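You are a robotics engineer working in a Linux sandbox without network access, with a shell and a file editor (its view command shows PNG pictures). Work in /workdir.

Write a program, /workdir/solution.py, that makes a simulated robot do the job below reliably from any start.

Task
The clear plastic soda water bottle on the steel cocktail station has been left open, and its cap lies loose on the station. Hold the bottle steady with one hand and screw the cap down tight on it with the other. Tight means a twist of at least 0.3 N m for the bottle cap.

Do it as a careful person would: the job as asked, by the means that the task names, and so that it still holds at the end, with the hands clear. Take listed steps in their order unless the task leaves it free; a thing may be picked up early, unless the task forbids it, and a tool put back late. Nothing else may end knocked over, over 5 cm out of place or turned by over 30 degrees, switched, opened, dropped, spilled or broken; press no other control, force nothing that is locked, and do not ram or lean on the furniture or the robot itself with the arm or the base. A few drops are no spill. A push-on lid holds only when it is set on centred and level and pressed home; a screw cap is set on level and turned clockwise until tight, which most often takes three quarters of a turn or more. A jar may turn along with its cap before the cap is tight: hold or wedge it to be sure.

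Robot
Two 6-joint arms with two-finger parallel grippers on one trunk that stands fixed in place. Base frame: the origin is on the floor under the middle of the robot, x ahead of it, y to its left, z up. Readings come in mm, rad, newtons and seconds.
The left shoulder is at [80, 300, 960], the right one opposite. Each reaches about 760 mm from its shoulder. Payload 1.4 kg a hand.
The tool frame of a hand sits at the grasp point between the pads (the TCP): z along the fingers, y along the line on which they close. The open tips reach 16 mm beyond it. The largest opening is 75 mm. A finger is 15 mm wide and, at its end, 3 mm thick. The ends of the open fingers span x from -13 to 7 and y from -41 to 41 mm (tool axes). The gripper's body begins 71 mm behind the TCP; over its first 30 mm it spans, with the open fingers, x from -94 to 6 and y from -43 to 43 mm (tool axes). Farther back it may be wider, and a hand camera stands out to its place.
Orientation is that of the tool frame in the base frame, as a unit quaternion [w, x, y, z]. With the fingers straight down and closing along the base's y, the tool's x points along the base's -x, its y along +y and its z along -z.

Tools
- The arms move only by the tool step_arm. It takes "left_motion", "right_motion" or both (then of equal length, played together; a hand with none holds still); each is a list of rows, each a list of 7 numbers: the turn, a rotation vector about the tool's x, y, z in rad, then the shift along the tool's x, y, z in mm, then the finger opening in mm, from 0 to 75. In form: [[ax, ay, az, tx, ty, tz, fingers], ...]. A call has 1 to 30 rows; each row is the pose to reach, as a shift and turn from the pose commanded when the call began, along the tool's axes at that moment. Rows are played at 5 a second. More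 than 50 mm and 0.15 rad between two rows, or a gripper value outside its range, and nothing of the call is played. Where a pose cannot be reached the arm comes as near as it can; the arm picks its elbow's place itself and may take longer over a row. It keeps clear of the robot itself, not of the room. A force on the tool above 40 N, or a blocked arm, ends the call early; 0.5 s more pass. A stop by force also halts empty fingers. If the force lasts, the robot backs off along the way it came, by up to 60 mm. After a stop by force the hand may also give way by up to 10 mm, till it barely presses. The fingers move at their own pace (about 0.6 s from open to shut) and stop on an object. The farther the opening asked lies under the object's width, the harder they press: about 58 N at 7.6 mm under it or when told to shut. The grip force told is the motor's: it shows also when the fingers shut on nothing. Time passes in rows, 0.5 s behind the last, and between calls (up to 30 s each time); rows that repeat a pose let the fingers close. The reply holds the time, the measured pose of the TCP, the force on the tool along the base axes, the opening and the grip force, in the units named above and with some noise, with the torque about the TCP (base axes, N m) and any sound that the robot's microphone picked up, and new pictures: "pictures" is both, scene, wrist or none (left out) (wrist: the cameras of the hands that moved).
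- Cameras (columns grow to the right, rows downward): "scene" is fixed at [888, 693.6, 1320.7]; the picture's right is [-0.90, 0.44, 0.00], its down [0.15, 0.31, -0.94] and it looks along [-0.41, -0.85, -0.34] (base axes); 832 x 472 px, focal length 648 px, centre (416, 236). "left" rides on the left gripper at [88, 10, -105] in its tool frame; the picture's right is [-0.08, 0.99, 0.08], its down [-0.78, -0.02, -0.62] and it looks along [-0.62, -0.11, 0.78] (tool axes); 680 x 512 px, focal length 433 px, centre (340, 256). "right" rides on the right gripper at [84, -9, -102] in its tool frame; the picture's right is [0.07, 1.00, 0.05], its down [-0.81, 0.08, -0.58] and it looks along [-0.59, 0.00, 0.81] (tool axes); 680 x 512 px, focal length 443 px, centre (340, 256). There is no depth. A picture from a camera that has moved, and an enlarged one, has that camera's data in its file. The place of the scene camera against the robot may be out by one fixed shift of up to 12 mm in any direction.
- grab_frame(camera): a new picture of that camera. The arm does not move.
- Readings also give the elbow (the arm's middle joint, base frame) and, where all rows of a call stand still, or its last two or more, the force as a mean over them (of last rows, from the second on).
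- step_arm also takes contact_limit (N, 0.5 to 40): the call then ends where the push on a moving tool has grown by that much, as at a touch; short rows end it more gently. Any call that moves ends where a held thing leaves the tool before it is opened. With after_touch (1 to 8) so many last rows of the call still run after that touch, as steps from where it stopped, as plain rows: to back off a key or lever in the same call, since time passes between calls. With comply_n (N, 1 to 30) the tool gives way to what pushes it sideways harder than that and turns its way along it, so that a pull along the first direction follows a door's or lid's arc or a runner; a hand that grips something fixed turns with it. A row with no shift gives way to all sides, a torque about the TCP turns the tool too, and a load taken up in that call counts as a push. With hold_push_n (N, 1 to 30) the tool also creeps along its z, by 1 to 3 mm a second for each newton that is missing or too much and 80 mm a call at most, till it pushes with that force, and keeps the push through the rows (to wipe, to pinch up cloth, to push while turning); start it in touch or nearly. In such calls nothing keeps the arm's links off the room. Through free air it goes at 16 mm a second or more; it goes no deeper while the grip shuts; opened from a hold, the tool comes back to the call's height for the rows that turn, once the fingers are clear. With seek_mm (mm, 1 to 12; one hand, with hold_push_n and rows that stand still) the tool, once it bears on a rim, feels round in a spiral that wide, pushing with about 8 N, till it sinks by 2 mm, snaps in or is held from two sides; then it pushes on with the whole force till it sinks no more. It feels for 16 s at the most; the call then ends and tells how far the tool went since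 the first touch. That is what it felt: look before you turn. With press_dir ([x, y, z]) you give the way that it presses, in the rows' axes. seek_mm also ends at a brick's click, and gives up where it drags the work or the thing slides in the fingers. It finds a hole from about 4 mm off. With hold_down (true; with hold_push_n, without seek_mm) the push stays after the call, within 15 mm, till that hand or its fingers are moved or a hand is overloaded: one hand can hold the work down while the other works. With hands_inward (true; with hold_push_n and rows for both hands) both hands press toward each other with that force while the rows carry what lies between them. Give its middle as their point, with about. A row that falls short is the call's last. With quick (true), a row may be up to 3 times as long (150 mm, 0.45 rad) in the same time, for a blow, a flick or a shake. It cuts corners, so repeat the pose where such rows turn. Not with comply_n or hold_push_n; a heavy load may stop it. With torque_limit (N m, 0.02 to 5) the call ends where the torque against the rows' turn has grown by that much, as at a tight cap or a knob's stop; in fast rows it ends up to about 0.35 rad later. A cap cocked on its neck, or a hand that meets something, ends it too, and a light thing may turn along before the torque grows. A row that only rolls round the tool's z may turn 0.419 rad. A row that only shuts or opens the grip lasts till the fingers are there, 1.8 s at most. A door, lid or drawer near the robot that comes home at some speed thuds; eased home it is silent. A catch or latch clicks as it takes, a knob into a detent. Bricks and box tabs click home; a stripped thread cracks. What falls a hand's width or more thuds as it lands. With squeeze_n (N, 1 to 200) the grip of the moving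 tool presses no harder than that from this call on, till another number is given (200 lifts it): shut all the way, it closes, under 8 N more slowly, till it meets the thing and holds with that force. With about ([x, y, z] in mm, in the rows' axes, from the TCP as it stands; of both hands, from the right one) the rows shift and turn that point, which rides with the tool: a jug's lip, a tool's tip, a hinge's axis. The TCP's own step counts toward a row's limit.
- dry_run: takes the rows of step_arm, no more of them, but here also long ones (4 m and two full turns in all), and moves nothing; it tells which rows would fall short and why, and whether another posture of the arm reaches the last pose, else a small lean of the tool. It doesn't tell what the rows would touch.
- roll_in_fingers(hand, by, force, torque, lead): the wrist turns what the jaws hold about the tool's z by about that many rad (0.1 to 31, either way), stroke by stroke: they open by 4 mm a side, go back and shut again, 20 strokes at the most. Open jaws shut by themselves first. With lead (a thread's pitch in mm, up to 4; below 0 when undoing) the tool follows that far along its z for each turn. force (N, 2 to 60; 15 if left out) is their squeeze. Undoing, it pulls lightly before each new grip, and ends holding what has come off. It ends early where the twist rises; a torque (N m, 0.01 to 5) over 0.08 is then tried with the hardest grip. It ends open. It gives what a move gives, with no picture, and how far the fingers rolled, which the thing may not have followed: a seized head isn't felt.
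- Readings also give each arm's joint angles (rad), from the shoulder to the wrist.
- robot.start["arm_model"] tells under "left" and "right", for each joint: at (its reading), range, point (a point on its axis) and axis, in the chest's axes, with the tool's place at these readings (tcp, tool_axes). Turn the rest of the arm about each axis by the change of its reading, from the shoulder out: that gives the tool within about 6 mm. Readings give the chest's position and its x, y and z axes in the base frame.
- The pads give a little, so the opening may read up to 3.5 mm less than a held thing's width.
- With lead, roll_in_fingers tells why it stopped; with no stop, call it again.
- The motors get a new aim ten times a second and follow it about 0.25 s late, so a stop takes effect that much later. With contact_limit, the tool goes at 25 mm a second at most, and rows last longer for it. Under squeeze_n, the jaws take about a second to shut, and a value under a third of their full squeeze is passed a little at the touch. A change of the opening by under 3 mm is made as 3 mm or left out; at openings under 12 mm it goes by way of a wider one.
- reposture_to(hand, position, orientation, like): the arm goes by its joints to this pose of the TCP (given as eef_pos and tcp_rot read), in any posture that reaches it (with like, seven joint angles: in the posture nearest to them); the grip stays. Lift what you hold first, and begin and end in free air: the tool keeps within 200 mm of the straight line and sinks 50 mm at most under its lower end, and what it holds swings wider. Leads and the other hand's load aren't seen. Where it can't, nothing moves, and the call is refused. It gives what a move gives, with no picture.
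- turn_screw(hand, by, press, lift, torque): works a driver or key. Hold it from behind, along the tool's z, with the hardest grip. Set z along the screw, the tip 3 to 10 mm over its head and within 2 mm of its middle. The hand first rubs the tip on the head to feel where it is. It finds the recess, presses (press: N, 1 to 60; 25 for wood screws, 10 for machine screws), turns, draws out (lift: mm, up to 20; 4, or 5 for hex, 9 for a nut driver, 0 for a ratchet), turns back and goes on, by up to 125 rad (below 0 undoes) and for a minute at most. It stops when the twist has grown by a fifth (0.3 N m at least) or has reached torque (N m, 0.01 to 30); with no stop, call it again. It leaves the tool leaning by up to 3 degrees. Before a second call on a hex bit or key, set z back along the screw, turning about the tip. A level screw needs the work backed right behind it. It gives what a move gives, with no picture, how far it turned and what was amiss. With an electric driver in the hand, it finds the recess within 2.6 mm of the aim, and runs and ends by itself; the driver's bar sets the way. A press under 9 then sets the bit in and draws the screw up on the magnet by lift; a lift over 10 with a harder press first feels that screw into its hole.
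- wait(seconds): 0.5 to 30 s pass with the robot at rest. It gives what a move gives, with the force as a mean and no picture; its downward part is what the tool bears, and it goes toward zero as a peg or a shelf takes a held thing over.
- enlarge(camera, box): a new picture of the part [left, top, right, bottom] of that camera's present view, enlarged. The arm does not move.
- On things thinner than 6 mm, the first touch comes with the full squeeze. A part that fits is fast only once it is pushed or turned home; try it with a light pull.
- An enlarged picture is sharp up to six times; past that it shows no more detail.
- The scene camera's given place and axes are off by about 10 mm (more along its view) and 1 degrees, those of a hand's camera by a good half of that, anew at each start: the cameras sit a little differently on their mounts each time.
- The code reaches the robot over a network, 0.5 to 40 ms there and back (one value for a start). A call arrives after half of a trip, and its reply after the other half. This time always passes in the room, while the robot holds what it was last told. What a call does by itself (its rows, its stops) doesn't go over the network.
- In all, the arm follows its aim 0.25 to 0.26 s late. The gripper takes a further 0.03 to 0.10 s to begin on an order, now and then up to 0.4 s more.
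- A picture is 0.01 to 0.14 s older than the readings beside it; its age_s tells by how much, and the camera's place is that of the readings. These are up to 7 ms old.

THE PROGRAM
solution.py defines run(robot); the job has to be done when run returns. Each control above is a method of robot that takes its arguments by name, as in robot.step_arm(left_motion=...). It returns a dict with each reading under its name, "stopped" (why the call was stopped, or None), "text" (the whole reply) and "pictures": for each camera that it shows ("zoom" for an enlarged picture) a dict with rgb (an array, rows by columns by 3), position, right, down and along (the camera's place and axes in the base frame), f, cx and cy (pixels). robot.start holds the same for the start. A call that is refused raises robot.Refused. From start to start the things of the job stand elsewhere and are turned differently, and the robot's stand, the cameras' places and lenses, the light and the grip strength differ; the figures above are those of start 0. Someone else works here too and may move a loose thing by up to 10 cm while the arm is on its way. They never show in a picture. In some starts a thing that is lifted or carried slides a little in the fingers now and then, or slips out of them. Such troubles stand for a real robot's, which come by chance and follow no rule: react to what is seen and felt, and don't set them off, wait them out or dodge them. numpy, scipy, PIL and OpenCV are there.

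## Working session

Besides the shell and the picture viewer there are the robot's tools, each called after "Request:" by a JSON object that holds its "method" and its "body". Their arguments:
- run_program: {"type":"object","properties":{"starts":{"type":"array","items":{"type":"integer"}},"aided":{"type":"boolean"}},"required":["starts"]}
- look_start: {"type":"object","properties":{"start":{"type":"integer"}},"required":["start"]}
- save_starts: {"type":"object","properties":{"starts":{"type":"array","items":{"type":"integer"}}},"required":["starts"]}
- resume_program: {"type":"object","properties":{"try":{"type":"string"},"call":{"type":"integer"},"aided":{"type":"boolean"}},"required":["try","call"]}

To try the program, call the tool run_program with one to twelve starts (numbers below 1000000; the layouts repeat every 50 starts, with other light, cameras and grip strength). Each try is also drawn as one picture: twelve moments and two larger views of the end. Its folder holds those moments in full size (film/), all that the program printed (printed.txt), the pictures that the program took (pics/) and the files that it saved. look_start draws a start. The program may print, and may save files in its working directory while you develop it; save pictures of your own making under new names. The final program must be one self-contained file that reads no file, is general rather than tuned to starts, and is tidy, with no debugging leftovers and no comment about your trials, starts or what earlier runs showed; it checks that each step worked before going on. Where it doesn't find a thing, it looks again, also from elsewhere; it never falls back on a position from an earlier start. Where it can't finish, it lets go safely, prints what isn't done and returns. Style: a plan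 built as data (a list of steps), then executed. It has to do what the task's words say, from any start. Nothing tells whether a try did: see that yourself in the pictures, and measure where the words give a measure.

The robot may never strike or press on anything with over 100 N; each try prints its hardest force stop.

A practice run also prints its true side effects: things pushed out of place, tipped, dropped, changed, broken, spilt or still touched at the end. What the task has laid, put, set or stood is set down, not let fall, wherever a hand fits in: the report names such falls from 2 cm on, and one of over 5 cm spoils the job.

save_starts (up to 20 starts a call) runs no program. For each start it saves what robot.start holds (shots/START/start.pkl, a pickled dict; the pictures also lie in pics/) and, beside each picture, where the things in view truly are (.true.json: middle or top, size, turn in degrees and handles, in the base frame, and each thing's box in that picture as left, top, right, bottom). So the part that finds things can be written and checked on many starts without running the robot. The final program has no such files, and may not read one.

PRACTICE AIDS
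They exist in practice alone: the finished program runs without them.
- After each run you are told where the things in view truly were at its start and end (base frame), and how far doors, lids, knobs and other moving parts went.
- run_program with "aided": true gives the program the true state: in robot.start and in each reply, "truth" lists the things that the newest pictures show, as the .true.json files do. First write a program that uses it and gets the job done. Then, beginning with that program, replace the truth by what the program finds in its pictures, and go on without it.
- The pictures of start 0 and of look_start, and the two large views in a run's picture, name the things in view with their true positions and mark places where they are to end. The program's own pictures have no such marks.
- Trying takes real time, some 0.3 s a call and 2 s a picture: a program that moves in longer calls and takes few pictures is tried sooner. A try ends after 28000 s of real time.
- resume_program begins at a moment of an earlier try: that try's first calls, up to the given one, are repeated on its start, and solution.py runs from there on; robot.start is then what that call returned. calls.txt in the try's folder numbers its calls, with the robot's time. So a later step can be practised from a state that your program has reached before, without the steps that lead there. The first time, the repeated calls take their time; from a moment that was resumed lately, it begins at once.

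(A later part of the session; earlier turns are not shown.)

View /workdir/pics/m.png

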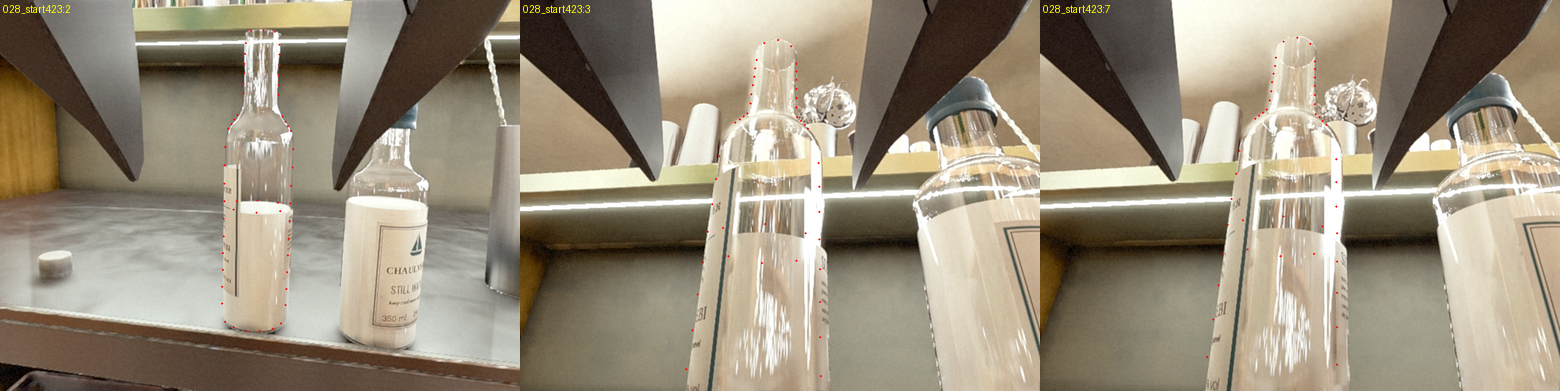

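```bash
cd /workdir && wc -l src/*.py && cat src/e_job.py
```

```text
  194 src/a_geometry.py
  142 src/b_camera.py
  143 src/c_shapes.py
  193 src/d_hand.py
  633 src/e_job.py
 1305 total


# ---------------------------------------------------------------- room to move

def cap_grip(foot, heading, tilt):
    """The tool around a standing cap, with the fingertips just clear of the top."""
    lowest = 16 * np.cos(np.radians(tilt)) + 6.4 * np.sin(np.radians(tilt))
    back = 6 * np.cos(np.radians(tilt)) ** 2
    return Pose(foot + (lowest + 3) * UP - back * ahead(heading), attitude(heading, tilt))


def drawn_back(pose, back, up, tilt=90):
    """A tool pose drawn back the way it points and raised, with no more than this tilt."""
    return Pose(pose.place - back * ahead(pose.heading()) + up * UP,
                attitude(pose.heading(), min(pose.tilt(), tilt)))


def best(options, lack):
    """The choice with the highest merit among (merit, choice) pairs."""
    options = list(options)
    if not options:
        raise Setback(lack)
    return max(options, key=lambda option: option[0])[1]


@dataclass(eq=False)
class Stand:
    """Where the bottle stands, and the heading of the hand that holds it."""
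    foot: np.ndarray
    heading: float

    def grip(self, back=0.0):
        return Pose(self.foot + HOLD_HEIGHT * UP - (back - 3) * ahead(self.heading),
                    attitude(self.heading, HOLD_TILT))

    def overview(self):
        return Pose(self.foot + 150 * UP - 160 * ahead(self.heading), attitude(self.heading, 48))

    def way_to(self, other):
        """Stands on the way to another one. The hand swings on the left part of that way."""
        parts = np.linspace(0.2, 1, 5)
        swings = parts ** 2 if other.foot[1] > self.foot[1] else 1 - (1 - parts) ** 2
        return [Stand(self.foot + part * (other.foot - self.foot),
                      self.heading + swing * (other.heading - self.heading))
                for part, swing in zip(parts, swings)]


class Station:
    """Where things are, and what room that leaves the hands. Choices come with their merits."""

    def __init__(self, capper, holder):
        self.capper, self.holder = capper, holder
        self.inward = self.edge = None
        self.home = self.stand = self.neighbour = self.cap = None

    def depth(self, points):
        return (points - self.edge) @ ahead(self.inward)

    def moved(self, place, left, depth):
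        """A place shifted along the edge, and brought to a depth behind it."""
        return place + yaw(self.inward) @ [depth - self.depth(place), left, 0]

    def room(self, hand, pose, opening, bottle=None, other=None):
        """The least distance of a hand from the top, the bottles and the other hand."""
        fingers, rest = hand.hull(pose, opening)
        points = np.vstack([fingers, rest])
        gaps = [np.maximum(rest[:, 2] - self.edge[2] + 5, -self.depth(rest)).min()]
        for foot, height in ((self.neighbour, NEIGHBOUR_HEIGHT), (bottle, BOTTLE_HEIGHT)):
            if foot is not None:
                above, off = points[:, 2] - foot[2] - height, flat_distance(points, foot)
                gaps += [np.maximum(above + 50, off - 30).min(), np.maximum(above, off - 19).min()]
        if other is not None:
            gaps.append(cdist(points, other).min() - 6)
        return min(gaps)

    def capper_room(self, poses, stand=None):
        stand = stand or self.stand
        other = np.vstack(self.holder.hull(stand.grip(), BOTTLE_WIDTH + 3))
        return min(self.room(self.capper, pose, CAP_OPENING, stand.foot, other) for pose in poses)

    def neck_headings(self, foot):
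        """The headings, in clockwise order, from which the neck of a bottle can be reached."""
        top, headings = foot + (BOTTLE_HEIGHT - SEAT_DEPTH) * UP, []
        for heading in self.capper.heading_to(foot) + np.arange(STROKE / 2, -70, -STROKE_STEP):
            pose = cap_grip(top, heading, CAP_TILT)
            if (self.room(self.capper, pose, CAP_OPENING) > 12
                    and self.capper.reaches(pose + 45 * UP, spare=12, bend=0.66)):
                headings.append(heading)
        return headings

    @staticmethod
    def stroke(headings, stand):
        """Those of the headings at the neck that make one stroke clear of the holding hand."""
        clear = [heading for heading in headings if heading < stand.heading - HANDS_APART]
        return clear[:int(STROKE / STROKE_STEP) + 1]

    def bottle_grips(self, foot):
        """Stands at which the bottle can be taken."""
        natural, headings = self.holder.heading_to(foot), self.neck_headings(foot)
        for swing in span(50, 5):
            stand = Stand(foot, natural + swing)
            way = [stand.grip(back) for back in (0, 35, 70)]
            room = min(self.room(self.holder, pose, OPEN) for pose in way)
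            if room > 3 and all(map(self.holder.reaches, way)):
                strokes = 40 / max(len(self.stroke(headings, stand)), 2)
                yield min(room, 18) - 0.1 * abs(swing) - 0.4 * strokes, stand

    def cap_grips(self, foot, tilts, least, stand=None):
        """Headings and tilts at which a cap can be taken with so much room."""
        natural = self.capper.heading_to(foot)
        for tilt in tilts:
            for swing in span(60, 6):
                pose = cap_grip(foot, natural + swing, tilt)
                room = self.capper_room([pose, pose + 30 * UP], stand)
                if room > least and self.capper.reaches(pose):
                    yield min(room, 20) - 0.1 * abs(swing), (natural + swing, tilt)

    def cap_spots(self, heading, tilt):
        """Places near the edge to which the cap can be drawn."""
        start = cap_grip(self.cap, heading, tilt)
        for left in span(140, 20):
            spot = self.moved(self.cap, left, 58)
            end = cap_grip(spot, heading, tilt)
            room = self.capper_room([pose + 4 * UP for pose in start.way_to(end, 15, 1)])
            if room > -3 and self.capper.reaches(end) and any(self.cap_grips(spot, [CAP_TILT], 18)):
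                yield min(room, 12) - 0.03 * abs(left), spot

    def ways_up(self, start):
        """Ways on which the cap can rise past the bottle to the height of the neck."""
        for left in (0, 20, 40, 60):
            low = start + left * ahead(self.inward + 90)
            high = low + (BOTTLE_HEIGHT + 5) * UP
            room = self.capper_room(low.way_to(high, 25, 1))
            yield min(room, 12) - 0.01 * left, [start, low, high]

    def can_slide(self, stand, past):
        """Whether the held bottle can be slid to a stand, past the things at these places."""
        def room(at):
            gaps = [flat_distance(at.foot, place) - 58 for place in past if place is not None]
            return min(gaps + [self.room(self.holder, at.grip(), BOTTLE_WIDTH)])

        least = min(room(self.stand) - 1, 10)
        return all(room(at) > least for at in self.stand.way_to(stand)) \
            and self.holder.reaches(stand.grip())

    def places(self, lefts):
        """Places for the bottle, safely behind the edge, with the upset of sliding it there."""
        depth = self.depth(self.home.foot)
        yield 0, self.home.foot
        for left in lefts:
            for deep in {max(depth, 45), np.clip(depth, 45, 65)}:
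                foot = self.moved(self.home.foot, left, deep)
                yield 4 + 0.4 * flat_distance(foot, self.home.foot), foot

    def roomy_stands(self):
        """Stands that leave room to take the cap."""
        for upset, foot in self.places((-25, -50, -80, -120, -160)):
            stand = Stand(foot, self.home.heading)
            if self.can_slide(stand, [self.neighbour, self.cap]):
                for merit, _ in self.cap_grips(self.cap, STEEP_TILTS, 0, stand):
                    yield 3 * min(merit, 14) - upset, stand

    def work_stands(self):
        """Stands, and strokes there, with which the cap can be turned."""
        for upset, foot in self.places((0, 20, 40, 60, 80, 110, 140, 180, 230)):
            headings = self.neck_headings(foot)
            for swing in range(-24, 61, 12):
                stand = Stand(foot, self.home.heading + swing)
                stroke = self.stroke(headings, stand)
                if len(stroke) > 2 and self.can_slide(stand, [self.neighbour]):
                    yield -1400 / np.ptp(stroke) - upset - 0.3 * abs(swing), (stand, stroke)


# ---------------------------------------------------------------- the job

class Job:
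    """The steps of the job. Each raises Setback where it does not get its result."""

    def __init__(self, robot):
        readings = dict(robot.start)
        self.capper, self.holder = Hand(robot, "left", readings), Hand(robot, "right", readings)
        self.station = Station(self.capper, self.holder)
        self.views, self.lookouts = {}, cycle([OTHER_LOOKOUTS, LOOKOUTS])
        self.room_heading = self.bottle = None
        self.held = self.way_up = self.cap_stand = None
        self.stroke = self.heading = self.neck = self.seat = None
        self.allowances = cycle([0, -2, 2])
        self.turns, self.undone = [], False

    # What has been achieved

    def calibrated(self):
        return self.room_heading is not None

    def bottle_held(self):
        return self.holder.holds(BOTTLE_WIDTH)

    def cap_taken(self):
        return self.cap_seated() or self.capper.holds(CAP_WIDTH)

    def cap_lifted(self):
        return self.cap_taken() and self.way_up is not None

    def cap_carried(self):
        return self.cap_lifted() and not self.cap_seated()

    def cap_seated(self):
        return self.seat is not None

    def check_grips(self):
        if not self.bottle_held():
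            raise Setback("the bottle has left the fingers")
        if not self.capper.holds(CAP_WIDTH):
            raise Setback("the cap has left the fingers")

    # Looking

    def calibrate(self):
        headings = []
        for hand in (self.holder, self.capper):
            self.views[hand], heading = hand.calibrate()
            headings.append(heading)
            hand.rest()
        self.room_heading = np.degrees(np.angle(np.exp(4j * np.radians(headings)).sum())) / 4

    def look_around(self, hand):
        """Views of the station: those not yet used, else new ones from other places."""
        if hand in self.views:
            return self.views.pop(hand)
        views = []
        for place in next(self.lookouts):
            hand.move(hand.lookout(*place))
            views.append(hand.look())
        hand.rest()
        return views

    def find(self, views, outline, name):
        """Where a thing stands on the station's top."""
        middle = np.r_[WORK_MIDDLE[:2], self.station.edge[2]]
        foot, score = outline.search(views, middle, np.r_[WORK_REACH[:2], 5])
        if score < GLIMPSED:
            raise Setback(f"the {name} is not to be seen")
        return foot

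    def sight(self, hand, outline, foot, name, reach=25):
        """Check from close by that a thing still stands there, and place it more exactly."""
        views = [hand.look()]
        found, score = outline.search(views, foot, (reach, reach, 6), 2.0)
        _, elsewhere = outline.search(views, foot, (112, 112, 0), 4.0)
        if score < max(SEEN, elsewhere - 0.05) or flat_distance(found, foot) > reach:
            raise Setback(f"the {name} is no longer where it was")
        return found

    # The bottle

    def find_bottle(self):
        station, views = self.station, self.look_around(self.holder)
        if station.home is None:
            self.survey(views)
        else:
            self.bottle = self.find(views, BOTTLE, "open bottle")
        beside = self.bottle + 220 * ahead(station.inward - 90)
        foot, score = STILL_WATER.search(views, beside, (170, 170, 5))
        if score > GLIMPSED and flat_distance(foot, self.bottle) > 50:
            station.neighbour = foot

    def survey(self, views):
        """Find the bottle that both hands see, and by it the station's top and edge.

        The cap's hand is then shifted so that both hands see the bottle in the same place.
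        """
        station, pairs = self.station, []
        others = self.views[self.capper] = self.look_around(self.capper)
        for foot, score in BOTTLE.likeliest(views, WORK_MIDDLE, WORK_REACH):
            twin, twin_score = BOTTLE.search(others, foot, (25, 25, 15))
            if min(score, twin_score) > GLIMPSED:
                pairs.append((score + twin_score, (foot, foot - twin)))
        self.bottle, shift = best(pairs, "the open bottle is not to be seen")
        self.capper.shift += shift
        for view in others:
            view.position += shift
        station.inward, station.edge = front_edge(views + others, self.bottle, self.room_heading)

    def stand_off(self, stand):
        poses = [stand.grip(back) for back in (90, 80, 70)]
        return next(filter(self.holder.reaches, poses), poses[-1])

    def hold_bottle(self):
        hand, station = self.holder, self.station
        stand = best(station.bottle_grips(self.bottle), "there is no room to take the bottle")
        hand.move(stand.overview())
        stand.foot = self.sight(hand, BOTTLE, stand.foot, "bottle")
        station.home = station.stand = stand
        hand.move(self.stand_off(stand))
        hand.settle(stand.grip(65), within=3)
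        stand.foot[:2] = self.sight(hand, BOTTLE, stand.foot, "bottle", 15)[:2]
        hand.settle(stand.grip(42), within=2)
        hand.settle(stand.grip())
        hand.shut(HOLD_SQUEEZE)
        if not self.bottle_held():
            raise Setback("the fingers missed the bottle")

    def slide_bottle(self, stand):
        now = self.station.stand
        if flat_distance(stand.foot, now.foot) > 1 or stand.heading != now.heading:
            for self.station.stand in now.way_to(stand):
                self.holder.move(self.station.stand.grip(), speed=25)
            self.holder.settle(stand.grip(), speed=25, within=2.5)

    def release_bottle(self):
        """Open little by little, so that the bottle settles without rocking, and draw back."""
        hand, stand = self.holder, self.station.stand
        if self.bottle_held():
            for opening in hand.read("opening") + 3.2 * np.arange(1, 5):
                hand.open(opening)
        hand.open(OPEN)
        if stand is not None:
            hand.move(self.stand_off(stand), stand.overview(), speed=60)
        self.station.stand = None

    # Taking the cap

    def find_cap(self):
        self.station.cap = self.find(self.look_around(self.capper), CAP, "cap")
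        self.way_up = None

    def make_room(self):
        station = self.station
        if not any(station.cap_grips(station.cap, STEEP_TILTS + [CAP_TILT], 10)):
            stands = [*station.roomy_stands(), (-np.inf, station.stand)]
            self.slide_bottle(best(stands, "the bottle cannot be slid aside"))

    def sight_cap(self, heading):
        hand, station = self.capper, self.station
        hand.open(CAP_OPENING)
        for distance in (120, 50):
            grips = [cap_grip(station.cap, heading, tilt) for tilt in (45, 50, 55)]
            poses = [grip + -(distance + more) * grip.axes[:, 2]
                     for more in (0, 25, 50, 75) for grip in grips]
            hand.move(next(filter(hand.reaches, poses), poses[-1]))
            station.cap = self.sight(hand, CAP, station.cap, "cap")

    def grip_cap(self, heading, tilt):
        hand, foot = self.capper, self.station.cap
        pose = cap_grip(foot, heading, tilt)
        hand.move(drawn_back(pose, 35, 30, 70))
        hand.settle(pose + 12 * UP, within=2.5)
        hand.settle(pose, speed=25)
        self.held = hand.pose().inverse() @ Pose(foot, yaw(heading))
        self.held.place[1] = 0
        hand.shut(CAP_SQUEEZE)
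        if not hand.holds(CAP_WIDTH):
            raise Setback("the fingers missed the cap")

    def leave_cap(self):
        """Open the cap's hand and draw it back the way it points, rising where it can."""
        hand, self.held = self.capper, None
        hand.open(CAP_OPENING)
        way = [drawn_back(hand.goal, 25, 12, 76), drawn_back(hand.goal, 60, 40, 66)]
        if not all(hand.reaches(pose, bend=0) for pose in way):
            way = [drawn_back(hand.goal, 50, 0)]
        hand.move(*way, speed=60)

    def fetch_cap(self):
        """Draw the cap so near the edge that the camera of a level hand hangs beyond it."""
        hand, station = self.capper, self.station
        if any(station.cap_grips(station.cap, [CAP_TILT], 12)):
            return
        heading, tilt = best(station.cap_grips(station.cap, STEEP_TILTS, 0),
                             "there is no room to take the cap")
        self.sight_cap(heading)
        spot = best(station.cap_spots(heading, tilt), "there is no free place for the cap")
        self.grip_cap(heading, tilt)
        try:
            end = cap_grip(spot, heading, tilt)
            hand.move(hand.goal + 6 * UP, end + 6 * UP, end + -2 * UP, speed=50)
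            self.check_grips()
            station.cap = self.held_cap().place
        finally:
            self.leave_cap()

    def take_cap(self):
        heading, tilt = best(self.station.cap_grips(self.station.cap, [CAP_TILT], 6),
                             "there is no room to take the cap")
        self.sight_cap(heading)
        self.grip_cap(heading, tilt)

    def lift_cap(self):
        way = best(self.station.ways_up(self.capper.goal + 25 * UP), "there is no way up")
        self.way_up, self.cap_stand = [self.capper.goal] + way, self.station.stand
        self.capper.move(*way, speed=80)
        self.check_grips()

    # Screwing it on

    def held_cap(self):
        return self.capper.pose() @ self.held

    def cap_askew(self):
        return abs(self.held.inverse().tilt() - CAP_TILT) > 6

    def over(self, place):
        """The tool's pose that has the held cap at a place, as level as the arm can hold it."""
        upright = yaw(self.heading + 90 - bearing(self.held.axes[1]))
        tool = self.held.inverse()
        pitches = tool.tilt() - np.linspace(min(tool.tilt(), CAP_TILT + 7), CAP_TILT, 6)
        poses = [Pose(place, upright @ turn(np.radians(pitch) * tool.axes[:, 1])) @ tool
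                 for pitch in pitches]
        return next(filter(self.capper.reaches, poses), poses[-1])

    def carry_cap(self):
        station = self.station
        stand, self.stroke = best(station.work_stands(), "the neck is out of reach")
        self.slide_bottle(stand)
        self.neck = stand.foot + BOTTLE_HEIGHT * UP
        self.heading = np.clip(stand.heading - CLEAR_VIEW, self.stroke[-1], self.stroke[0])
        self.capper.move(self.over(self.neck + 35 * UP), speed=80)
        self.check_grips()

    def measure(self, outline, guess, reach, pitch=0):
        view = self.capper.look_closely(guess.place + outline.height.mean() * UP)
        found, score = outline.measure(view, guess, reach, pitch)
        if score < SEEN:
            raise Setback("cap and neck are not both to be seen")
        return found

    def measure_cap(self):
        """See how the cap sits in the fingers, where it may have slid and pitched."""
        cap = self.measure(CAP_FROM_BELOW, self.held_cap(), (4, 18, 16), pitch=18)
        self.held = self.capper.pose().inverse() @ cap

    def measure_neck(self, aside, deep):
        return self.measure(NECK, Pose(self.neck, np.eye(3)), (aside, aside, deep)).place

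    def cap_offset(self, resting=False):
        """Look how far the neck is from under the held cap.

        A cap that rests on the rim tells the neck's height, and with it its distance.
        """
        neck, cap = self.measure_neck(5, 0), self.held_cap().place
        self.neck, ray = np.r_[neck[:2], self.neck[2]], neck - self.capper.eye()
        neck += resting * ray * np.clip(cap[2] - neck[2], -3, 3) / ray[2]
        return (neck - cap) * [1, 1, 0]

    def aim_cap(self):
        """Bring the cap level and centred just over the neck, by what the hand's camera sees.

        The camera tells distance least well, so each new attempt aims a little nearer or farther.
        """
        hand, allowance = self.capper, next(self.allowances) * ahead(self.heading)
        for height, reach in ((24, 24), (14, 6)):
            self.measure_cap()
            hand.settle(self.over(self.neck + height * UP), speed=30, within=2)
            self.neck = self.measure_neck(reach, reach)
        hand.settle(self.over(self.neck + 6 * UP), speed=15, within=2)
        for _ in range(5):
            offset = self.cap_offset() + allowance
            if np.linalg.norm(offset) < 1.2:
                break
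            hand.move(hand.goal + 0.7 * offset)
        self.check_grips()

    def sunk(self):
        return self.neck[2] - self.held_cap().place[2]

    def seat_cap(self):
        """Lower the cap; where it lands on the rim, ease it toward the middle until it drops."""
        hand, nudges = self.capper, 0
        hand.move(hand.goal + -17 * UP, speed=8)
        while self.sunk() < 4:
            if nudges == 12:
                raise Setback("the cap stays on the rim of the neck")
            offset, nudges = self.cap_offset(resting=True), nudges + 1
            hand.move(hand.goal + (0.5 * (offset + unit(offset)) - 0.3 * UP))
        hand.move(hand.goal + -SEAT_DEPTH * UP, speed=12)
        self.check_grips()
        if self.sunk() < SEAT_DEPTH / 2:
            raise Setback("the cap does not go down on the neck")
        self.seat = np.r_[self.held_cap().place[:2], self.neck[2] - SEAT_DEPTH]

    def twist(self):
        """The twist between cap and bottle, as both wrists feel it."""
        return (self.capper.read("ft_torque")[2] - self.holder.read("ft_torque")[2]) / 2

    def around(self, pressing=False):
        """The tool's pose around the seated cap, low enough for the way that this screws down."""
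        return cap_grip(self.seat - (3 + 4 * pressing) * UP, self.heading, CAP_TILT)

    def grip_anew(self, heading):
        """Let the cap settle level on the neck, and take it from another side."""
        hand, self.heading = self.capper, heading
        hand.open(CAP_OPENING)
        hand.settle(self.around(), within=2)
        hand.shut(CAP_SQUEEZE)
        self.check_grips()

    def turned(self, twist=-np.inf):
        """How far the cap has been turned against more than this twist."""
        return sum(angle for angle, felt in self.turns if felt > twist)

    def cap_tight(self):
        """Tight by its twist, or snug for so long that the bottle turns in the fingers."""
        return self.turned(TIGHT) > 0 or self.turned(SNUG) > SNUG_TURN

    def turn_cap(self):
        """Make one clockwise stroke, and take the strain off again."""
        hand, twist = self.capper, 0.0
        self.grip_anew(self.stroke[0])
        while self.heading > self.stroke[-1] + 1 and not self.cap_tight():
            step = min(STROKE_STEP / (1 if twist < SNUG else 2.5), self.heading - self.stroke[-1])
            self.heading -= step
            hand.move(self.around(pressing=True))
            twist = self.twist()
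            self.turns.append((step, twist))
        if twist > SNUG / 2:
            self.heading += hand.pose().heading() - hand.goal.heading()
            hand.move(self.around())

    def tighten(self):
        while not self.cap_tight():
            if self.turned() > MOST_TURN:
                raise Setback("the cap turns without getting tight")
            self.turn_cap()

    def check_thread(self):
        """A cap that binds after a short way may be cocked, so it is undone, once."""
        if self.turned() < LEAST_TURN and not self.undone:
            strokes = int(self.turned() / np.ptp(self.stroke) + 1.5)
            self.turns, self.undone = [], True
            for _ in range(strokes):
                self.grip_anew(self.stroke[-1])
                self.heading = self.stroke[0]
                self.capper.move(self.around())
            raise Setback("it binds too early")

    # Getting clear

    def raise_cap(self):
        """Bring a cap that is still carried back to the height at which it clears the neck."""
        hand = self.capper
        hand.move(hand.goal + (self.way_up[-1].place[2] - hand.goal.place[2]) * UP, speed=30)

    def recover(self):
        """After a setback, take empty hands away, and a carried cap off the neck.

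        A cap that sits askew in the fingers is put down, to be taken afresh.
        """
        if not self.cap_taken() or self.cap_carried() and self.cap_askew():
            self.release_cap()
        elif self.cap_carried():
            self.raise_cap()
        if not self.bottle_held():
            self.release_bottle()
            self.withdraw_holder()

    def release_cap(self):
        """Let go of the cap: on the neck, or else where it was taken."""
        if self.cap_carried():
            self.raise_cap()
            self.capper.move(self.way_up[-1], speed=80)
            self.slide_bottle(self.cap_stand)
            self.capper.move(*reversed(self.way_up), speed=60)
        if self.held is not None:
            self.leave_cap()
        self.capper.rest()

    def return_bottle(self):
        if self.bottle_held():
            past = [self.station.neighbour, None if self.cap_seated() else self.station.cap]
            if self.cap_seated() or self.station.can_slide(self.station.home, past):
                self.slide_bottle(self.station.home)

    def see_bottle(self):
        if self.station.home is not None:
            self.sight(self.holder, BOTTLE, self.station.home.foot, "bottle")

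    def withdraw_holder(self):
        self.holder.rest()


# ---------------------------------------------------------------- the plan

@dataclass
class Step:
    """A step is left out where `done` tells that its result is there already."""
    aim: str
    action: Callable
    done: Callable = None


PLAN = [
    Step("calibrate the hands", Job.calibrate, Job.calibrated),
    Step("find the open bottle", Job.find_bottle, Job.bottle_held),
    Step("hold the bottle", Job.hold_bottle, Job.bottle_held),
    Step("find the cap", Job.find_cap, Job.cap_taken),
    Step("make room beside the cap", Job.make_room, Job.cap_taken),
    Step("draw the cap near the edge", Job.fetch_cap, Job.cap_taken),
    Step("take the cap", Job.take_cap, Job.cap_taken),
    Step("lift the cap", Job.lift_cap, Job.cap_lifted),
    Step("carry the cap to the bottle", Job.carry_cap, Job.cap_seated),
    Step("aim the cap at the neck", Job.aim_cap, Job.cap_seated),
    Step("set the cap on the neck", Job.seat_cap, Job.cap_seated),
    Step("screw the cap tight", Job.tighten, Job.cap_tight),
    Step("make sure that the cap is not cocked", Job.check_thread),
]
RECOVERY = [Step("get ready for another attempt", Job.recover)]
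ENDING = [
    Step("let go of the cap", Job.release_cap),
    Step("slide the bottle back to its place", Job.return_bottle),
    Step("let go of the bottle", Job.release_bottle),
    Step("see that the bottle stands in its place", Job.see_bottle),
    Step("take the hand away", Job.withdraw_holder),
]


def perform(robot, job, step):
    """Whether a step got its result."""
    try:
        if not (step.done and step.done(job)):
            step.action(job)
    except (Setback, robot.Refused) as setback:
        print(f"Could not {step.aim}: {setback}.")
        return False
    return True


def run(robot):
    job = Job(robot)
    attempts = [PLAN] + [RECOVERY + PLAN] * RETRIES
    finished = any(all(perform(robot, job, step) for step in steps) for steps in attempts)
    for step in ENDING:
        perform(robot, job, step)
    print("The cap is screwed on tight." if finished else "Not done: the cap is not on tight.")
```

```bash
cd /workdir && cat src/a_geometry.py src/b_camera.py src/d_hand.py
```

```text
"""Screw the loose cap onto the open soda water bottle.

The right hand holds the bottle where it stands. The left hand takes the cap from the side, sets
it on the neck under its own camera, and turns it clockwise, stroke by stroke, until both wrists
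feel that it is tight. Lengths are in mm; headings and tilts are in degrees.
"""
from dataclasses import dataclass
from itertools import cycle
from typing import Callable

import cv2
import numpy as np
from scipy.ndimage import gaussian_filter1d, map_coordinates, maximum_filter
from scipy.optimize import least_squares, minimize
from scipy.spatial.distance import cdist
from scipy.spatial.transform import Rotation

UP = np.array([0.0, 0.0, 1.0])

# The things (mm). Widths are as the fingers read them.
BOTTLE_HEIGHT, BOTTLE_WIDTH = 235.0, 53.0
CAP_HEIGHT, CAP_WIDTH = 22.0, 35.0
NEIGHBOUR_HEIGHT = 186.0
SEAT_DEPTH = 15.0

# The middle and the half sizes of the space in front of the robot where they are sought (mm).
WORK_MIDDLE, WORK_REACH = np.array([590, 0, 790]), np.array([220, 400, 50])

# How they are handled (mm, degrees, N, N m).
HOLD_HEIGHT, HOLD_TILT, HOLD_SQUEEZE = 115.0, 85.0, 30.0
CAP_OPENING, CAP_TILT, CAP_SQUEEZE = 58.0, 80.0, 35.0
STEEP_TILTS = [36, 42, 46, 50, 56, 65]
STROKE, STROKE_STEP, HANDS_APART, CLEAR_VIEW = 45.0, 7.5, 61.0, 76.0
SNUG, TIGHT = 0.4, 0.55
SNUG_TURN, LEAST_TURN, MOST_TURN = 25.0, 150.0, 900.0
RETRIES = 7

# The hand (tool frame): the outline of an open finger as its camera sees it, and sections
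# through a finger as (z, x of its back, thickness).
OPEN = 75.0
FINGER = np.array([[-39.7, 37.5, -32.0], [-7.1, 37.5, 15.0], [5.5, 37.5, 15.0],
                   [6.0, 40.2, 15.0], [6.2, 44.7, -11.7], [6.4, 59.6, -48.0]])
FINGER_SECTIONS = [(16, -8, 3), (0, -24, 5), (-16, -42, 9), (-32, -62, 16), (-48, -94, 25),
                   (-66, -94, 25)]

# The joints (rad): how far each trails its command, how much more the shoulder does on a
# stretched arm, and over what way that lag turns round.
FRICTION = np.array([0.004, 0.005, 0.005, 0.003, 0.003, 0.003])
SHOULDER_FRICTION = np.array([0, 0.009, 0, 0, 0, 0])
REVERSAL = 0.0015

# Seeing: the faintest edge that counts in full, the scores at which a thing counts as seen from
# afar and from close by, and places for the left hand to look from as (x, y, z, heading, tilt).
FAINT = 0.012
GLIMPSED, SEEN = 0.2, 0.28
LOOKOUTS = [(310, 270, 1020, -14, 15), (325, 290, 1065, -39, 33), (365, 145, 1005, -13, 36),
            (370, 130, 1065, -32, 26)]
OTHER_LOOKOUTS = [(390, 330, 1040, 5, 33), (385, 220, 1050, -48, 38), (380, 70, 1050, -5, 36),
                  (380, 200, 1000, -20, 40)]
REST = (330, 270, 1040, -10, 45)


# ---------------------------------------------------------------- geometry

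def turn(vector):
    return Rotation.from_rotvec(np.asarray(vector, float)).as_matrix()


def turn_vector(matrix):
    return Rotation.from_matrix(matrix).as_rotvec()


def yaw(degrees):
    return turn(np.radians(degrees) * UP)


def attitude(heading, tilt):
    """Tool axes with the fingers closing level; tilt 0 points down, tilt 90 ahead."""
    return yaw(heading) @ turn([0, -np.radians(tilt), 0]) @ np.diag([-1.0, 1.0, -1.0])


def ahead(heading):
    return yaw(heading)[:, 0]


def bearing(vector):
    return np.degrees(np.arctan2(vector[1], vector[0]))


def unit(vectors):
    return vectors / (np.linalg.norm(vectors, axis=-1, keepdims=True) + 1e-9)


def flat_distance(a, b):
    return np.linalg.norm((np.asarray(a) - b)[..., :2], axis=-1)


def grid(*axes):
    return np.stack(np.meshgrid(*axes, indexing="ij"), -1).astype(float)


def span(half, step):
    return np.arange(-half, half + step / 2, step)


def peaks(score, points, count):
    """The highest local maxima of score on a grid of points."""
    scores = np.array([score(layer) for layer in points])
    tops = scores == maximum_filter(scores, 5)
    return points[tops][np.argsort(-scores[tops])[:count]]


def climb(score, start, step):
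    """The nearest maximum of score, and its value."""
    start = np.asarray(start, float)
    simplex = np.vstack([start, start + step * np.eye(len(start))])
    best = minimize(lambda x: -score(x), start, method="Nelder-Mead",
                    options={"initial_simplex": simplex, "xatol": 0.03, "fatol": 1e-4})
    return best.x, -best.fun


@dataclass
class Pose:
    place: np.ndarray
    axes: np.ndarray

    def __matmul__(self, other):
        return Pose(self.place + self.axes @ other.place, self.axes @ other.axes)

    def __add__(self, shift):
        return Pose(self.place + shift, self.axes)

    def heading(self):
        return bearing(self.axes[:, 1]) - 90

    def tilt(self):
        return np.degrees(np.arccos(-self.axes[2, 2]))

    def inverse(self):
        return Pose(-self.place @ self.axes, self.axes.T)

    def way_to(self, other, mm, rad):
        """Poses on the straight way to another one, at most mm and rad apart."""
        shift, twist = other.place - self.place, turn_vector(other.axes @ self.axes.T)
        count = int(max(np.linalg.norm(shift) / mm, np.linalg.norm(twist) / rad)) + 1
        return [Pose(self.place + t * shift, turn(t * twist) @ self.axes)
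                for t in np.arange(1, count + 1) / count]


class Chain:
    """The kinematics of one arm, from the robot's own description of it."""

    def __init__(self, start, side):
        model, chest = start["arm_model"][side], np.array(start["chest position"])
        self.joints = [i for i, axis in enumerate(model["axis"]) if any(axis)]
        self.rest, self.limits, points, axes = (
            np.array(model[key], float)[self.joints] for key in ("at", "range", "point", "axis"))
        self.points, self.axes = points + chest, unit(axes)
        self.tcp = np.array(model["tcp"]) + chest
        self.tool = Rotation.from_matrix(np.array(model["tool_axes"]).T).as_matrix()
        upper, lower = unit(np.diff(self.points[1:4], axis=0))
        self.limits[2, 0] = self.rest[2] - np.arccos(upper @ lower)
        self.limits += [0.08, -0.08]

    def frames(self, angles):
        """TCP, tool axes, and every joint's point and axis."""
        rotation, shift, points, axes = np.eye(3), np.zeros(3), [], []
        steps = turn(self.axes * (angles - self.rest)[:, None])
        for point, axis, step in zip(self.points, self.axes, steps):
            points.append(rotation @ point + shift)
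            axes.append(rotation @ axis)
            shift = shift + rotation @ (point - step @ point)
            rotation = rotation @ step
        return rotation @ self.tcp + shift, rotation @ self.tool, np.array(points), np.array(axes)

    def pose(self, angles):
        return Pose(*self.frames(angles)[:2])

    def toward(self, pose, angles, damping):
        """A step of the joints toward a pose, and how far (mm) the tool is from it."""
        tcp, tool, points, axes = self.frames(angles)
        error = np.r_[pose.place - tcp, 300 * turn_vector(pose.axes @ tool.T)]
        jacobian = np.vstack([np.cross(axes, tcp - points).T, 300 * axes.T])
        step = np.linalg.solve(jacobian.T @ jacobian + damping ** 2 * np.eye(6), jacobian.T @ error)
        return step, np.linalg.norm(error)

    def solve(self, pose, angles):
        """The joint angles nearest to a pose, and how far (mm) they miss it."""
        for _ in range(40):
            step, miss = self.toward(pose, angles, 7)
            if miss < 0.05:
                break
            angles = np.clip(angles + step * min(1, 0.3 / np.abs(step).max()), *self.limits.T)
        return angles, miss


# ---------------------------------------------------------------- cameras

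class View:
    """A picture with the place of its camera and the pixels that the own hand hides."""

    def __init__(self, picture, position, axes):
        self.rgb = picture["rgb"]
        self.focal = picture["f"]
        self.centre = np.array([picture["cx"], picture["cy"]]) - 0.5
        self.position, self.axes = position, axes
        self.free = np.ones(self.rgb.shape[:2], np.float32)
        self.tone = np.log(self.rgb.astype(np.float32) + 25)
        self.cache = {}

    def carried(self, tool):
        """This view, taken from the tool frame into the base frame."""
        self.position, self.axes = tool.place + tool.axes @ self.position, tool.axes @ self.axes
        return self

    def project(self, points):
        local = (points - self.position) @ self.axes
        return self.centre + self.focal * local[..., :2] / np.maximum(local[..., 2:], 1.0)

    def rays(self, pixels):
        xy = (pixels - self.centre) / self.focal
        return unit(np.concatenate([xy, np.ones_like(xy[..., :1])], -1) @ self.axes.T)

    def slopes(self):
        smooth = cv2.GaussianBlur(self.tone, (0, 0), 1.0)
        return cv2.Sobel(smooth, -1, 1, 0) / 8, cv2.Sobel(smooth, -1, 0, 1) / 8

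    def edges(self, spread):
        """Crisp edges as cosine and sine of twice their angle, evened out in contrast."""
        if spread not in self.cache:
            du, dv = self.slopes()
            uu, vv, uv = (du * du).mean(2), (dv * dv).mean(2), (du * dv).mean(2)
            disc = cv2.getStructuringElement(cv2.MORPH_ELLIPSE, (7, 7))
            crest = cv2.morphologyEx(np.sqrt(uu + vv), cv2.MORPH_TOPHAT, disc) ** 2
            weight = self.free * crest / (cv2.dilate(crest, disc) + FAINT ** 2) / (uu + vv + 1e-9)
            weight *= np.hypot(1, 1.3 * spread)
            self.cache[spread] = [cv2.GaussianBlur(field * weight, (0, 0), spread)
                                  for field in (uu - vv, 2 * uv)]
        return self.cache[spread]

    def edge_along(self, pixels, way, spread):
        """Near 1 where an edge runs this way through the pixels, near -1 where one runs across."""
        cosine, sine = (sample(field, pixels) for field in self.edges(spread))
        u, v = way[..., 0], way[..., 1]
        return cosine * (v * v - u * u) - 2 * sine * u * v

    def lines(self):
        """Rays to both ends of the straight edges in the picture."""
        grey = cv2.normalize(self.tone.mean(2), None, 0, 255, cv2.NORM_MINMAX).astype(np.uint8)
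        found = cv2.createLineSegmentDetector(scale=0.6, quant=1.2).detect(grey)[0]
        ends = np.zeros((0, 2, 2)) if found is None else found.reshape(-1, 2, 2).astype(float)
        ends = ends[np.linalg.norm(ends[:, 0] - ends[:, 1], axis=1) > 25]
        return self.rays(ends[sample(self.free, ends.mean(1)) > 0.5])


def sample(image, pixels):
    return map_coordinates(image, [pixels[..., 1], pixels[..., 0]], order=1)


def picture_axes(picture):
    return Rotation.from_matrix(np.column_stack(
        [picture["right"], picture["down"], picture["along"]])).as_matrix()


def finger_outline():
    """Points along the edges of both open fingers (tool frame)."""
    parts = zip(FINGER[:-1], FINGER[1:], (30, 8, 4, 16, 24))
    side = np.vstack([a + (b - a) * (np.arange(n)[:, None] + 0.5) / n for a, b, n in parts])
    return np.vstack([side, side * [1, -1, 1]])


def hand_mask(view, opening):
    """1 where a view in the tool frame looks past the fingers and the gripper's body."""
    mask = np.ones(view.rgb.shape[:2], np.uint8)
    finger = np.vstack([[-66, 37.5, -70], FINGER, [6, 61, -62], [-60, 61, -70]])
    finger = finger + [0, (opening - OPEN) / 2, 0]
    body = np.array([[-8, -60, -69], [-8, 60, -69], [20, 60, -100], [20, -60, -100]])
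    for corners in (finger, finger * [1, -1, 1], body):
        polygon = [np.round(view.project(corners)).astype(np.int32)]
        cv2.fillPoly(mask, polygon, 0)
        cv2.polylines(mask, polygon, True, 0, int(view.focal / 65))
    return mask.astype(np.float32)


def camera_shift(views):
    """How far a hand camera sits from its stated place, told by its open fingers."""
    strength = np.sqrt(np.median([np.hypot(*v.slopes()).mean(2) for v in views], 0))
    outline = finger_outline()

    def fit(shift, image):
        return sample(image, views[0].project(outline - shift[..., None, :])).mean(-1)

    strength -= strength.mean()
    shifts = grid(span(16, 1), span(16, 1), span(28, 2)).reshape(-1, 3) @ views[0].axes.T
    coarse = shifts[fit(shifts, cv2.GaussianBlur(strength, (0, 0), 2)).argmax()]
    return climb(lambda shift: fit(shift, strength), coarse, 1.0)[0]


def wrist_offsets(chain, views, readings):
    """The errors of the wrist's joint readings, of the camera's axes, and the room's heading.

    They are chosen so that the straight edges seen run upright, along or across the room.
    """
    lines = [view.lines() for view in views]
    counts = [len(found) for found in lines]
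    lines = np.concatenate(lines)
    planes = np.cross(lines[:, 0], lines[:, 1])
    lengths = np.minimum(np.linalg.norm(planes, axis=1), 0.4)
    planes, middles = unit(planes), unit(lines.sum(1))

    def offsets(x):
        return np.radians(np.r_[0, 0, 0, x[:3]])

    def misfits(x):
        tools = np.array([chain.pose(angles + offsets(x)).axes for angles in readings])
        to_room = np.repeat(yaw(x[6]).T @ tools @ turn(np.radians(x[3:6])), counts, axis=0)
        across = np.einsum("nij,nj->ni", to_room, planes)
        along = np.einsum("nij,nj->ni", to_room, middles)
        return np.degrees(across / np.sqrt(1.001 - along ** 2))

    doubt = np.array([6, 6, 6, 0.4, 0.4, 0.4, 1e3])
    rows, tries = np.arange(len(lines)), []
    for heading in (-30, 0, 30):
        x = np.r_[np.zeros(6), heading]
        for slack in np.geomspace(8, 0.5, 24):
            misfit = misfits(x)
            way = np.abs(misfit).argmin(1)
            error = misfit[rows, way]
            trust = lengths / (1 + (error / slack) ** 2) ** 2
            jacobian = np.array([misfits(x + 0.01 * e)[rows, way] - error for e in np.eye(7)]) * 100
            weighted = jacobian * trust / 0.4 ** 2
            x -= np.linalg.solve(weighted @ jacobian.T + np.diag(doubt ** -2),
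                                 weighted @ error + x / doubt ** 2)
        tries.append((trust.sum(), x))
    x = max(tries, key=lambda t: t[0])[1]
    return offsets(x), turn(np.radians(x[3:6])), x[6]


# ---------------------------------------------------------------- hands

class Setback(Exception):
    """A step did not have the result that it should have."""


class Hand:
    """An arm with its gripper and camera. Its poses are corrected for the joints' errors."""

    def __init__(self, robot, side, readings):
        self.robot, self.side, self.readings = robot, side, readings
        self.chain = Chain(robot.start, side)
        self.offsets, self.shift = np.zeros(6), np.zeros(3)
        self.lens_shift, self.lens_turn = np.zeros(3), np.eye(3)
        self.lens = self.tool_view(robot.start["pictures"][side]).position
        self.command = self.goal = self.read_pose()
        self.opening = OPEN
        self.ways, self.sag = np.zeros(6), np.zeros(6)

    def read(self, name):
        return np.array(self.readings[f"{self.side}_{name}"], float)

    def read_angles(self):
        return self.read("joint angles")[self.chain.joints]

    def read_pose(self):
        return Pose(self.read("eef_pos"),
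                    Rotation.from_quat(np.roll(self.read("tcp_rot"), -1)).as_matrix())

    def pose(self):
        """Where the tool is."""
        angles = self.read_angles()
        pose = self.chain.pose(angles + self.offsets)
        return pose + (self.read("eef_pos") - self.chain.pose(angles).place + self.shift)

    def angles_for(self, pose):
        """The joint readings at which the tool has a pose, and how far they miss it."""
        angles, miss = self.chain.solve(pose + -self.shift, self.read_angles() + self.offsets)
        return angles - self.offsets, miss

    def reaches(self, pose, spare=6.0, bend=0.45):
        """Whether a pose is within reach, with the wrist bent enough not to lock."""
        outward = unit(pose.place - self.chain.points[1])
        angles, miss = self.angles_for(pose + spare * outward)
        return miss < 1.0 and np.sin(angles[4]) > bend

    def heading_to(self, place):
        return bearing(place - self.chain.points[0])

    def hull(self, pose, opening):
        """Points on the fingers, and points on the gripper's body and the camera."""
        fingers = [(x, side * (opening / 2 + y), z) for z, back, thick in FINGER_SECTIONS
                   for x in np.linspace(back, 6, 5) for y in (0, thick) for side in (1, -1)]
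        body = grid(span(50, 25) - 44, span(45, 30), [-71, -88, -106]).reshape(-1, 3)
        ball = unit(grid(*[span(1, 1)] * 3).reshape(-1, 3))
        rest = np.vstack([body, [-44, 0, -135] + 32 * ball, [-44, 0, -180] + 40 * ball,
                          self.lens + 22 * ball, self.lens + [5, 0, -20] + 22 * ball])
        return [pose.place + np.array(points) @ pose.axes.T for points in (fingers, rest)]

    # Seeing

    def lookout(self, x, y, z, heading, tilt):
        mirror = 1 if self.side == "left" else -1
        return Pose(np.array([x, mirror * y, z], float), attitude(mirror * heading, tilt))

    def eye(self):
        pose = self.pose()
        return pose.place + pose.axes @ self.lens

    def picture(self):
        return self.robot.grab_frame(camera=self.side)["pictures"][self.side]

    def tool_view(self, picture):
        camera = self.read_pose().inverse() @ Pose(picture["position"], picture_axes(picture))
        return View(picture, camera.place + self.lens_shift, self.lens_turn @ camera.axes)

    def look(self):
        view = self.tool_view(self.picture())
        view.free = hand_mask(view, self.read("opening"))
        return view.carried(self.pose())

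    def look_closely(self, point):
        """An enlarged view around a point near the fingertips."""
        middle = self.blank.project((self.pose().inverse() @ Pose(point, np.eye(3))).place)
        half = np.array(self.blank.free.shape[::-1]) // 4
        middle = np.clip(middle, half, 3 * half).astype(int)
        box = np.r_[middle - half, middle + half].tolist()
        picture = self.robot.enlarge(camera=self.side, box=box)["pictures"]["zoom"]
        return self.tool_view(picture).carried(self.pose())

    def calibrate(self):
        """Learn the errors of camera and wrist; gives the views taken and the room's heading."""
        views = [self.tool_view(self.robot.start["pictures"][self.side])]
        angles = [self.read_angles()]
        self.move(self.goal + -40 * ahead(0), speed=80)
        for place in LOOKOUTS:
            self.move(self.lookout(*place))
            views.append(self.tool_view(self.picture()))
            angles.append(self.read_angles())
        self.lens_shift = camera_shift(views)
        for view in views:
            view.position = view.position + self.lens_shift
            view.free = hand_mask(view, OPEN)
        self.blank, self.lens = views[0], views[0].position
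        self.offsets, self.lens_turn, room_heading = wrist_offsets(self.chain, views, angles)
        poses = [self.chain.pose(q + self.offsets) for q in angles]
        self.shift = self.chain.pose(angles[0]).place - poses[0].place
        self.goal = self.pose()
        for view in views:
            view.axes = self.lens_turn @ view.axes
        return [v.carried(pose + self.shift) for v, pose in zip(views[1:], poses[1:])], room_heading

    # Moving

    def play(self, commands, **options):
        """Send poses as rows, and come to rest on the last."""
        commands = [between for a, b in zip([self.command] + commands, commands)
                    for between in a.way_to(b, 48, 0.14)]
        for first in range(0, len(commands), 29):
            batch, origin = commands[first:first + 29], self.command.inverse()
            rows = [np.r_[turn_vector(row.axes), row.place, self.opening].tolist()
                    for row in (origin @ command for command in batch + batch[-1:])]
            reply = self.robot.step_arm(**{f"{self.side}_motion": rows}, **options)
            self.readings.update(reply)
            self.command = batch[-1]
            if reply["stopped"] or any("out of reach" in key for key in reply):
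                self.start_afresh()
                raise Setback(f"the {self.side} arm stopped: {reply['stopped'] or 'out of reach'}")

    def start_afresh(self):
        """After a stop the command is not known, so the arm is told to be where it is."""
        self.command, self.goal, self.sag = self.read_pose(), self.pose(), np.zeros(6)
        position, orientation, like = (self.read(name).tolist()
                                       for name in ("eef_pos", "tcp_rot", "joint angles"))
        self.readings.update(self.robot.reposture_to(hand=self.side, position=position,
                                                     orientation=orientation, like=like))

    def lead(self, angles):
        """The command that brings the soft, sticking joints to these angles."""
        stretch = flat_distance(self.chain.pose(angles).place, self.chain.points[0])
        friction = FRICTION + SHOULDER_FRICTION * max(stretch - 350, 0) / 300
        return self.chain.pose(angles + self.sag + friction * self.ways)

    def move(self, *poses, speed=150.0):
        """Go through poses on straight lines."""
        if max(self.angles_for(pose)[1] for pose in poses) > 10:
            raise Setback(f"the {self.side} hand does not reach there")
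        commands, before = [], self.angles_for(self.goal)[0]
        for pose in poses:
            for between in self.goal.way_to(pose, speed / 5, 0.09):
                angles = self.angles_for(between)[0]
                self.ways = np.clip(self.ways + (angles - before) / REVERSAL, -1, 1)
                self.sag *= np.exp(-np.abs(angles - before).max() / 0.3)
                commands.append(self.lead(angles))
                before = angles
            self.goal = pose
        self.play(commands)

    def correct(self, wanted):
        """Work off the joints' distance from a pose in the moves that follow."""
        angles = self.read_angles() + self.offsets
        wanted = wanted + (self.chain.pose(angles).place - self.pose().place)
        error = self.chain.toward(wanted, angles, 50)[0]
        ways = np.clip(self.ways + error / REVERSAL, -1, 1)
        self.sag = np.clip(self.sag + 0.6 * (error - (ways - self.ways) * REVERSAL), -0.015, 0.015)
        self.ways = ways

    def settle(self, pose, speed=60.0, within=1.5):
        """Go to a pose and correct until the tool is really there."""
        self.move(pose, speed=speed)
        for _ in range(7):
            if np.linalg.norm(self.pose().place - pose.place) < within:
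                return
            self.correct(pose)
            self.move(pose)
        if np.linalg.norm(self.pose().place - pose.place) > within + 6:
            raise Setback(f"the {self.side} hand does not get to its place")

    def rest(self):
        self.move(self.lookout(*REST))

    def open(self, opening):
        self.opening = opening
        self.play([self.command] * 2)

    def shut(self, squeeze):
        self.opening = 0.0
        self.play([self.command] * 3, squeeze_n=squeeze)

    def holds(self, width):
        return self.opening == 0 and abs(self.read("opening") - width) < 7
```

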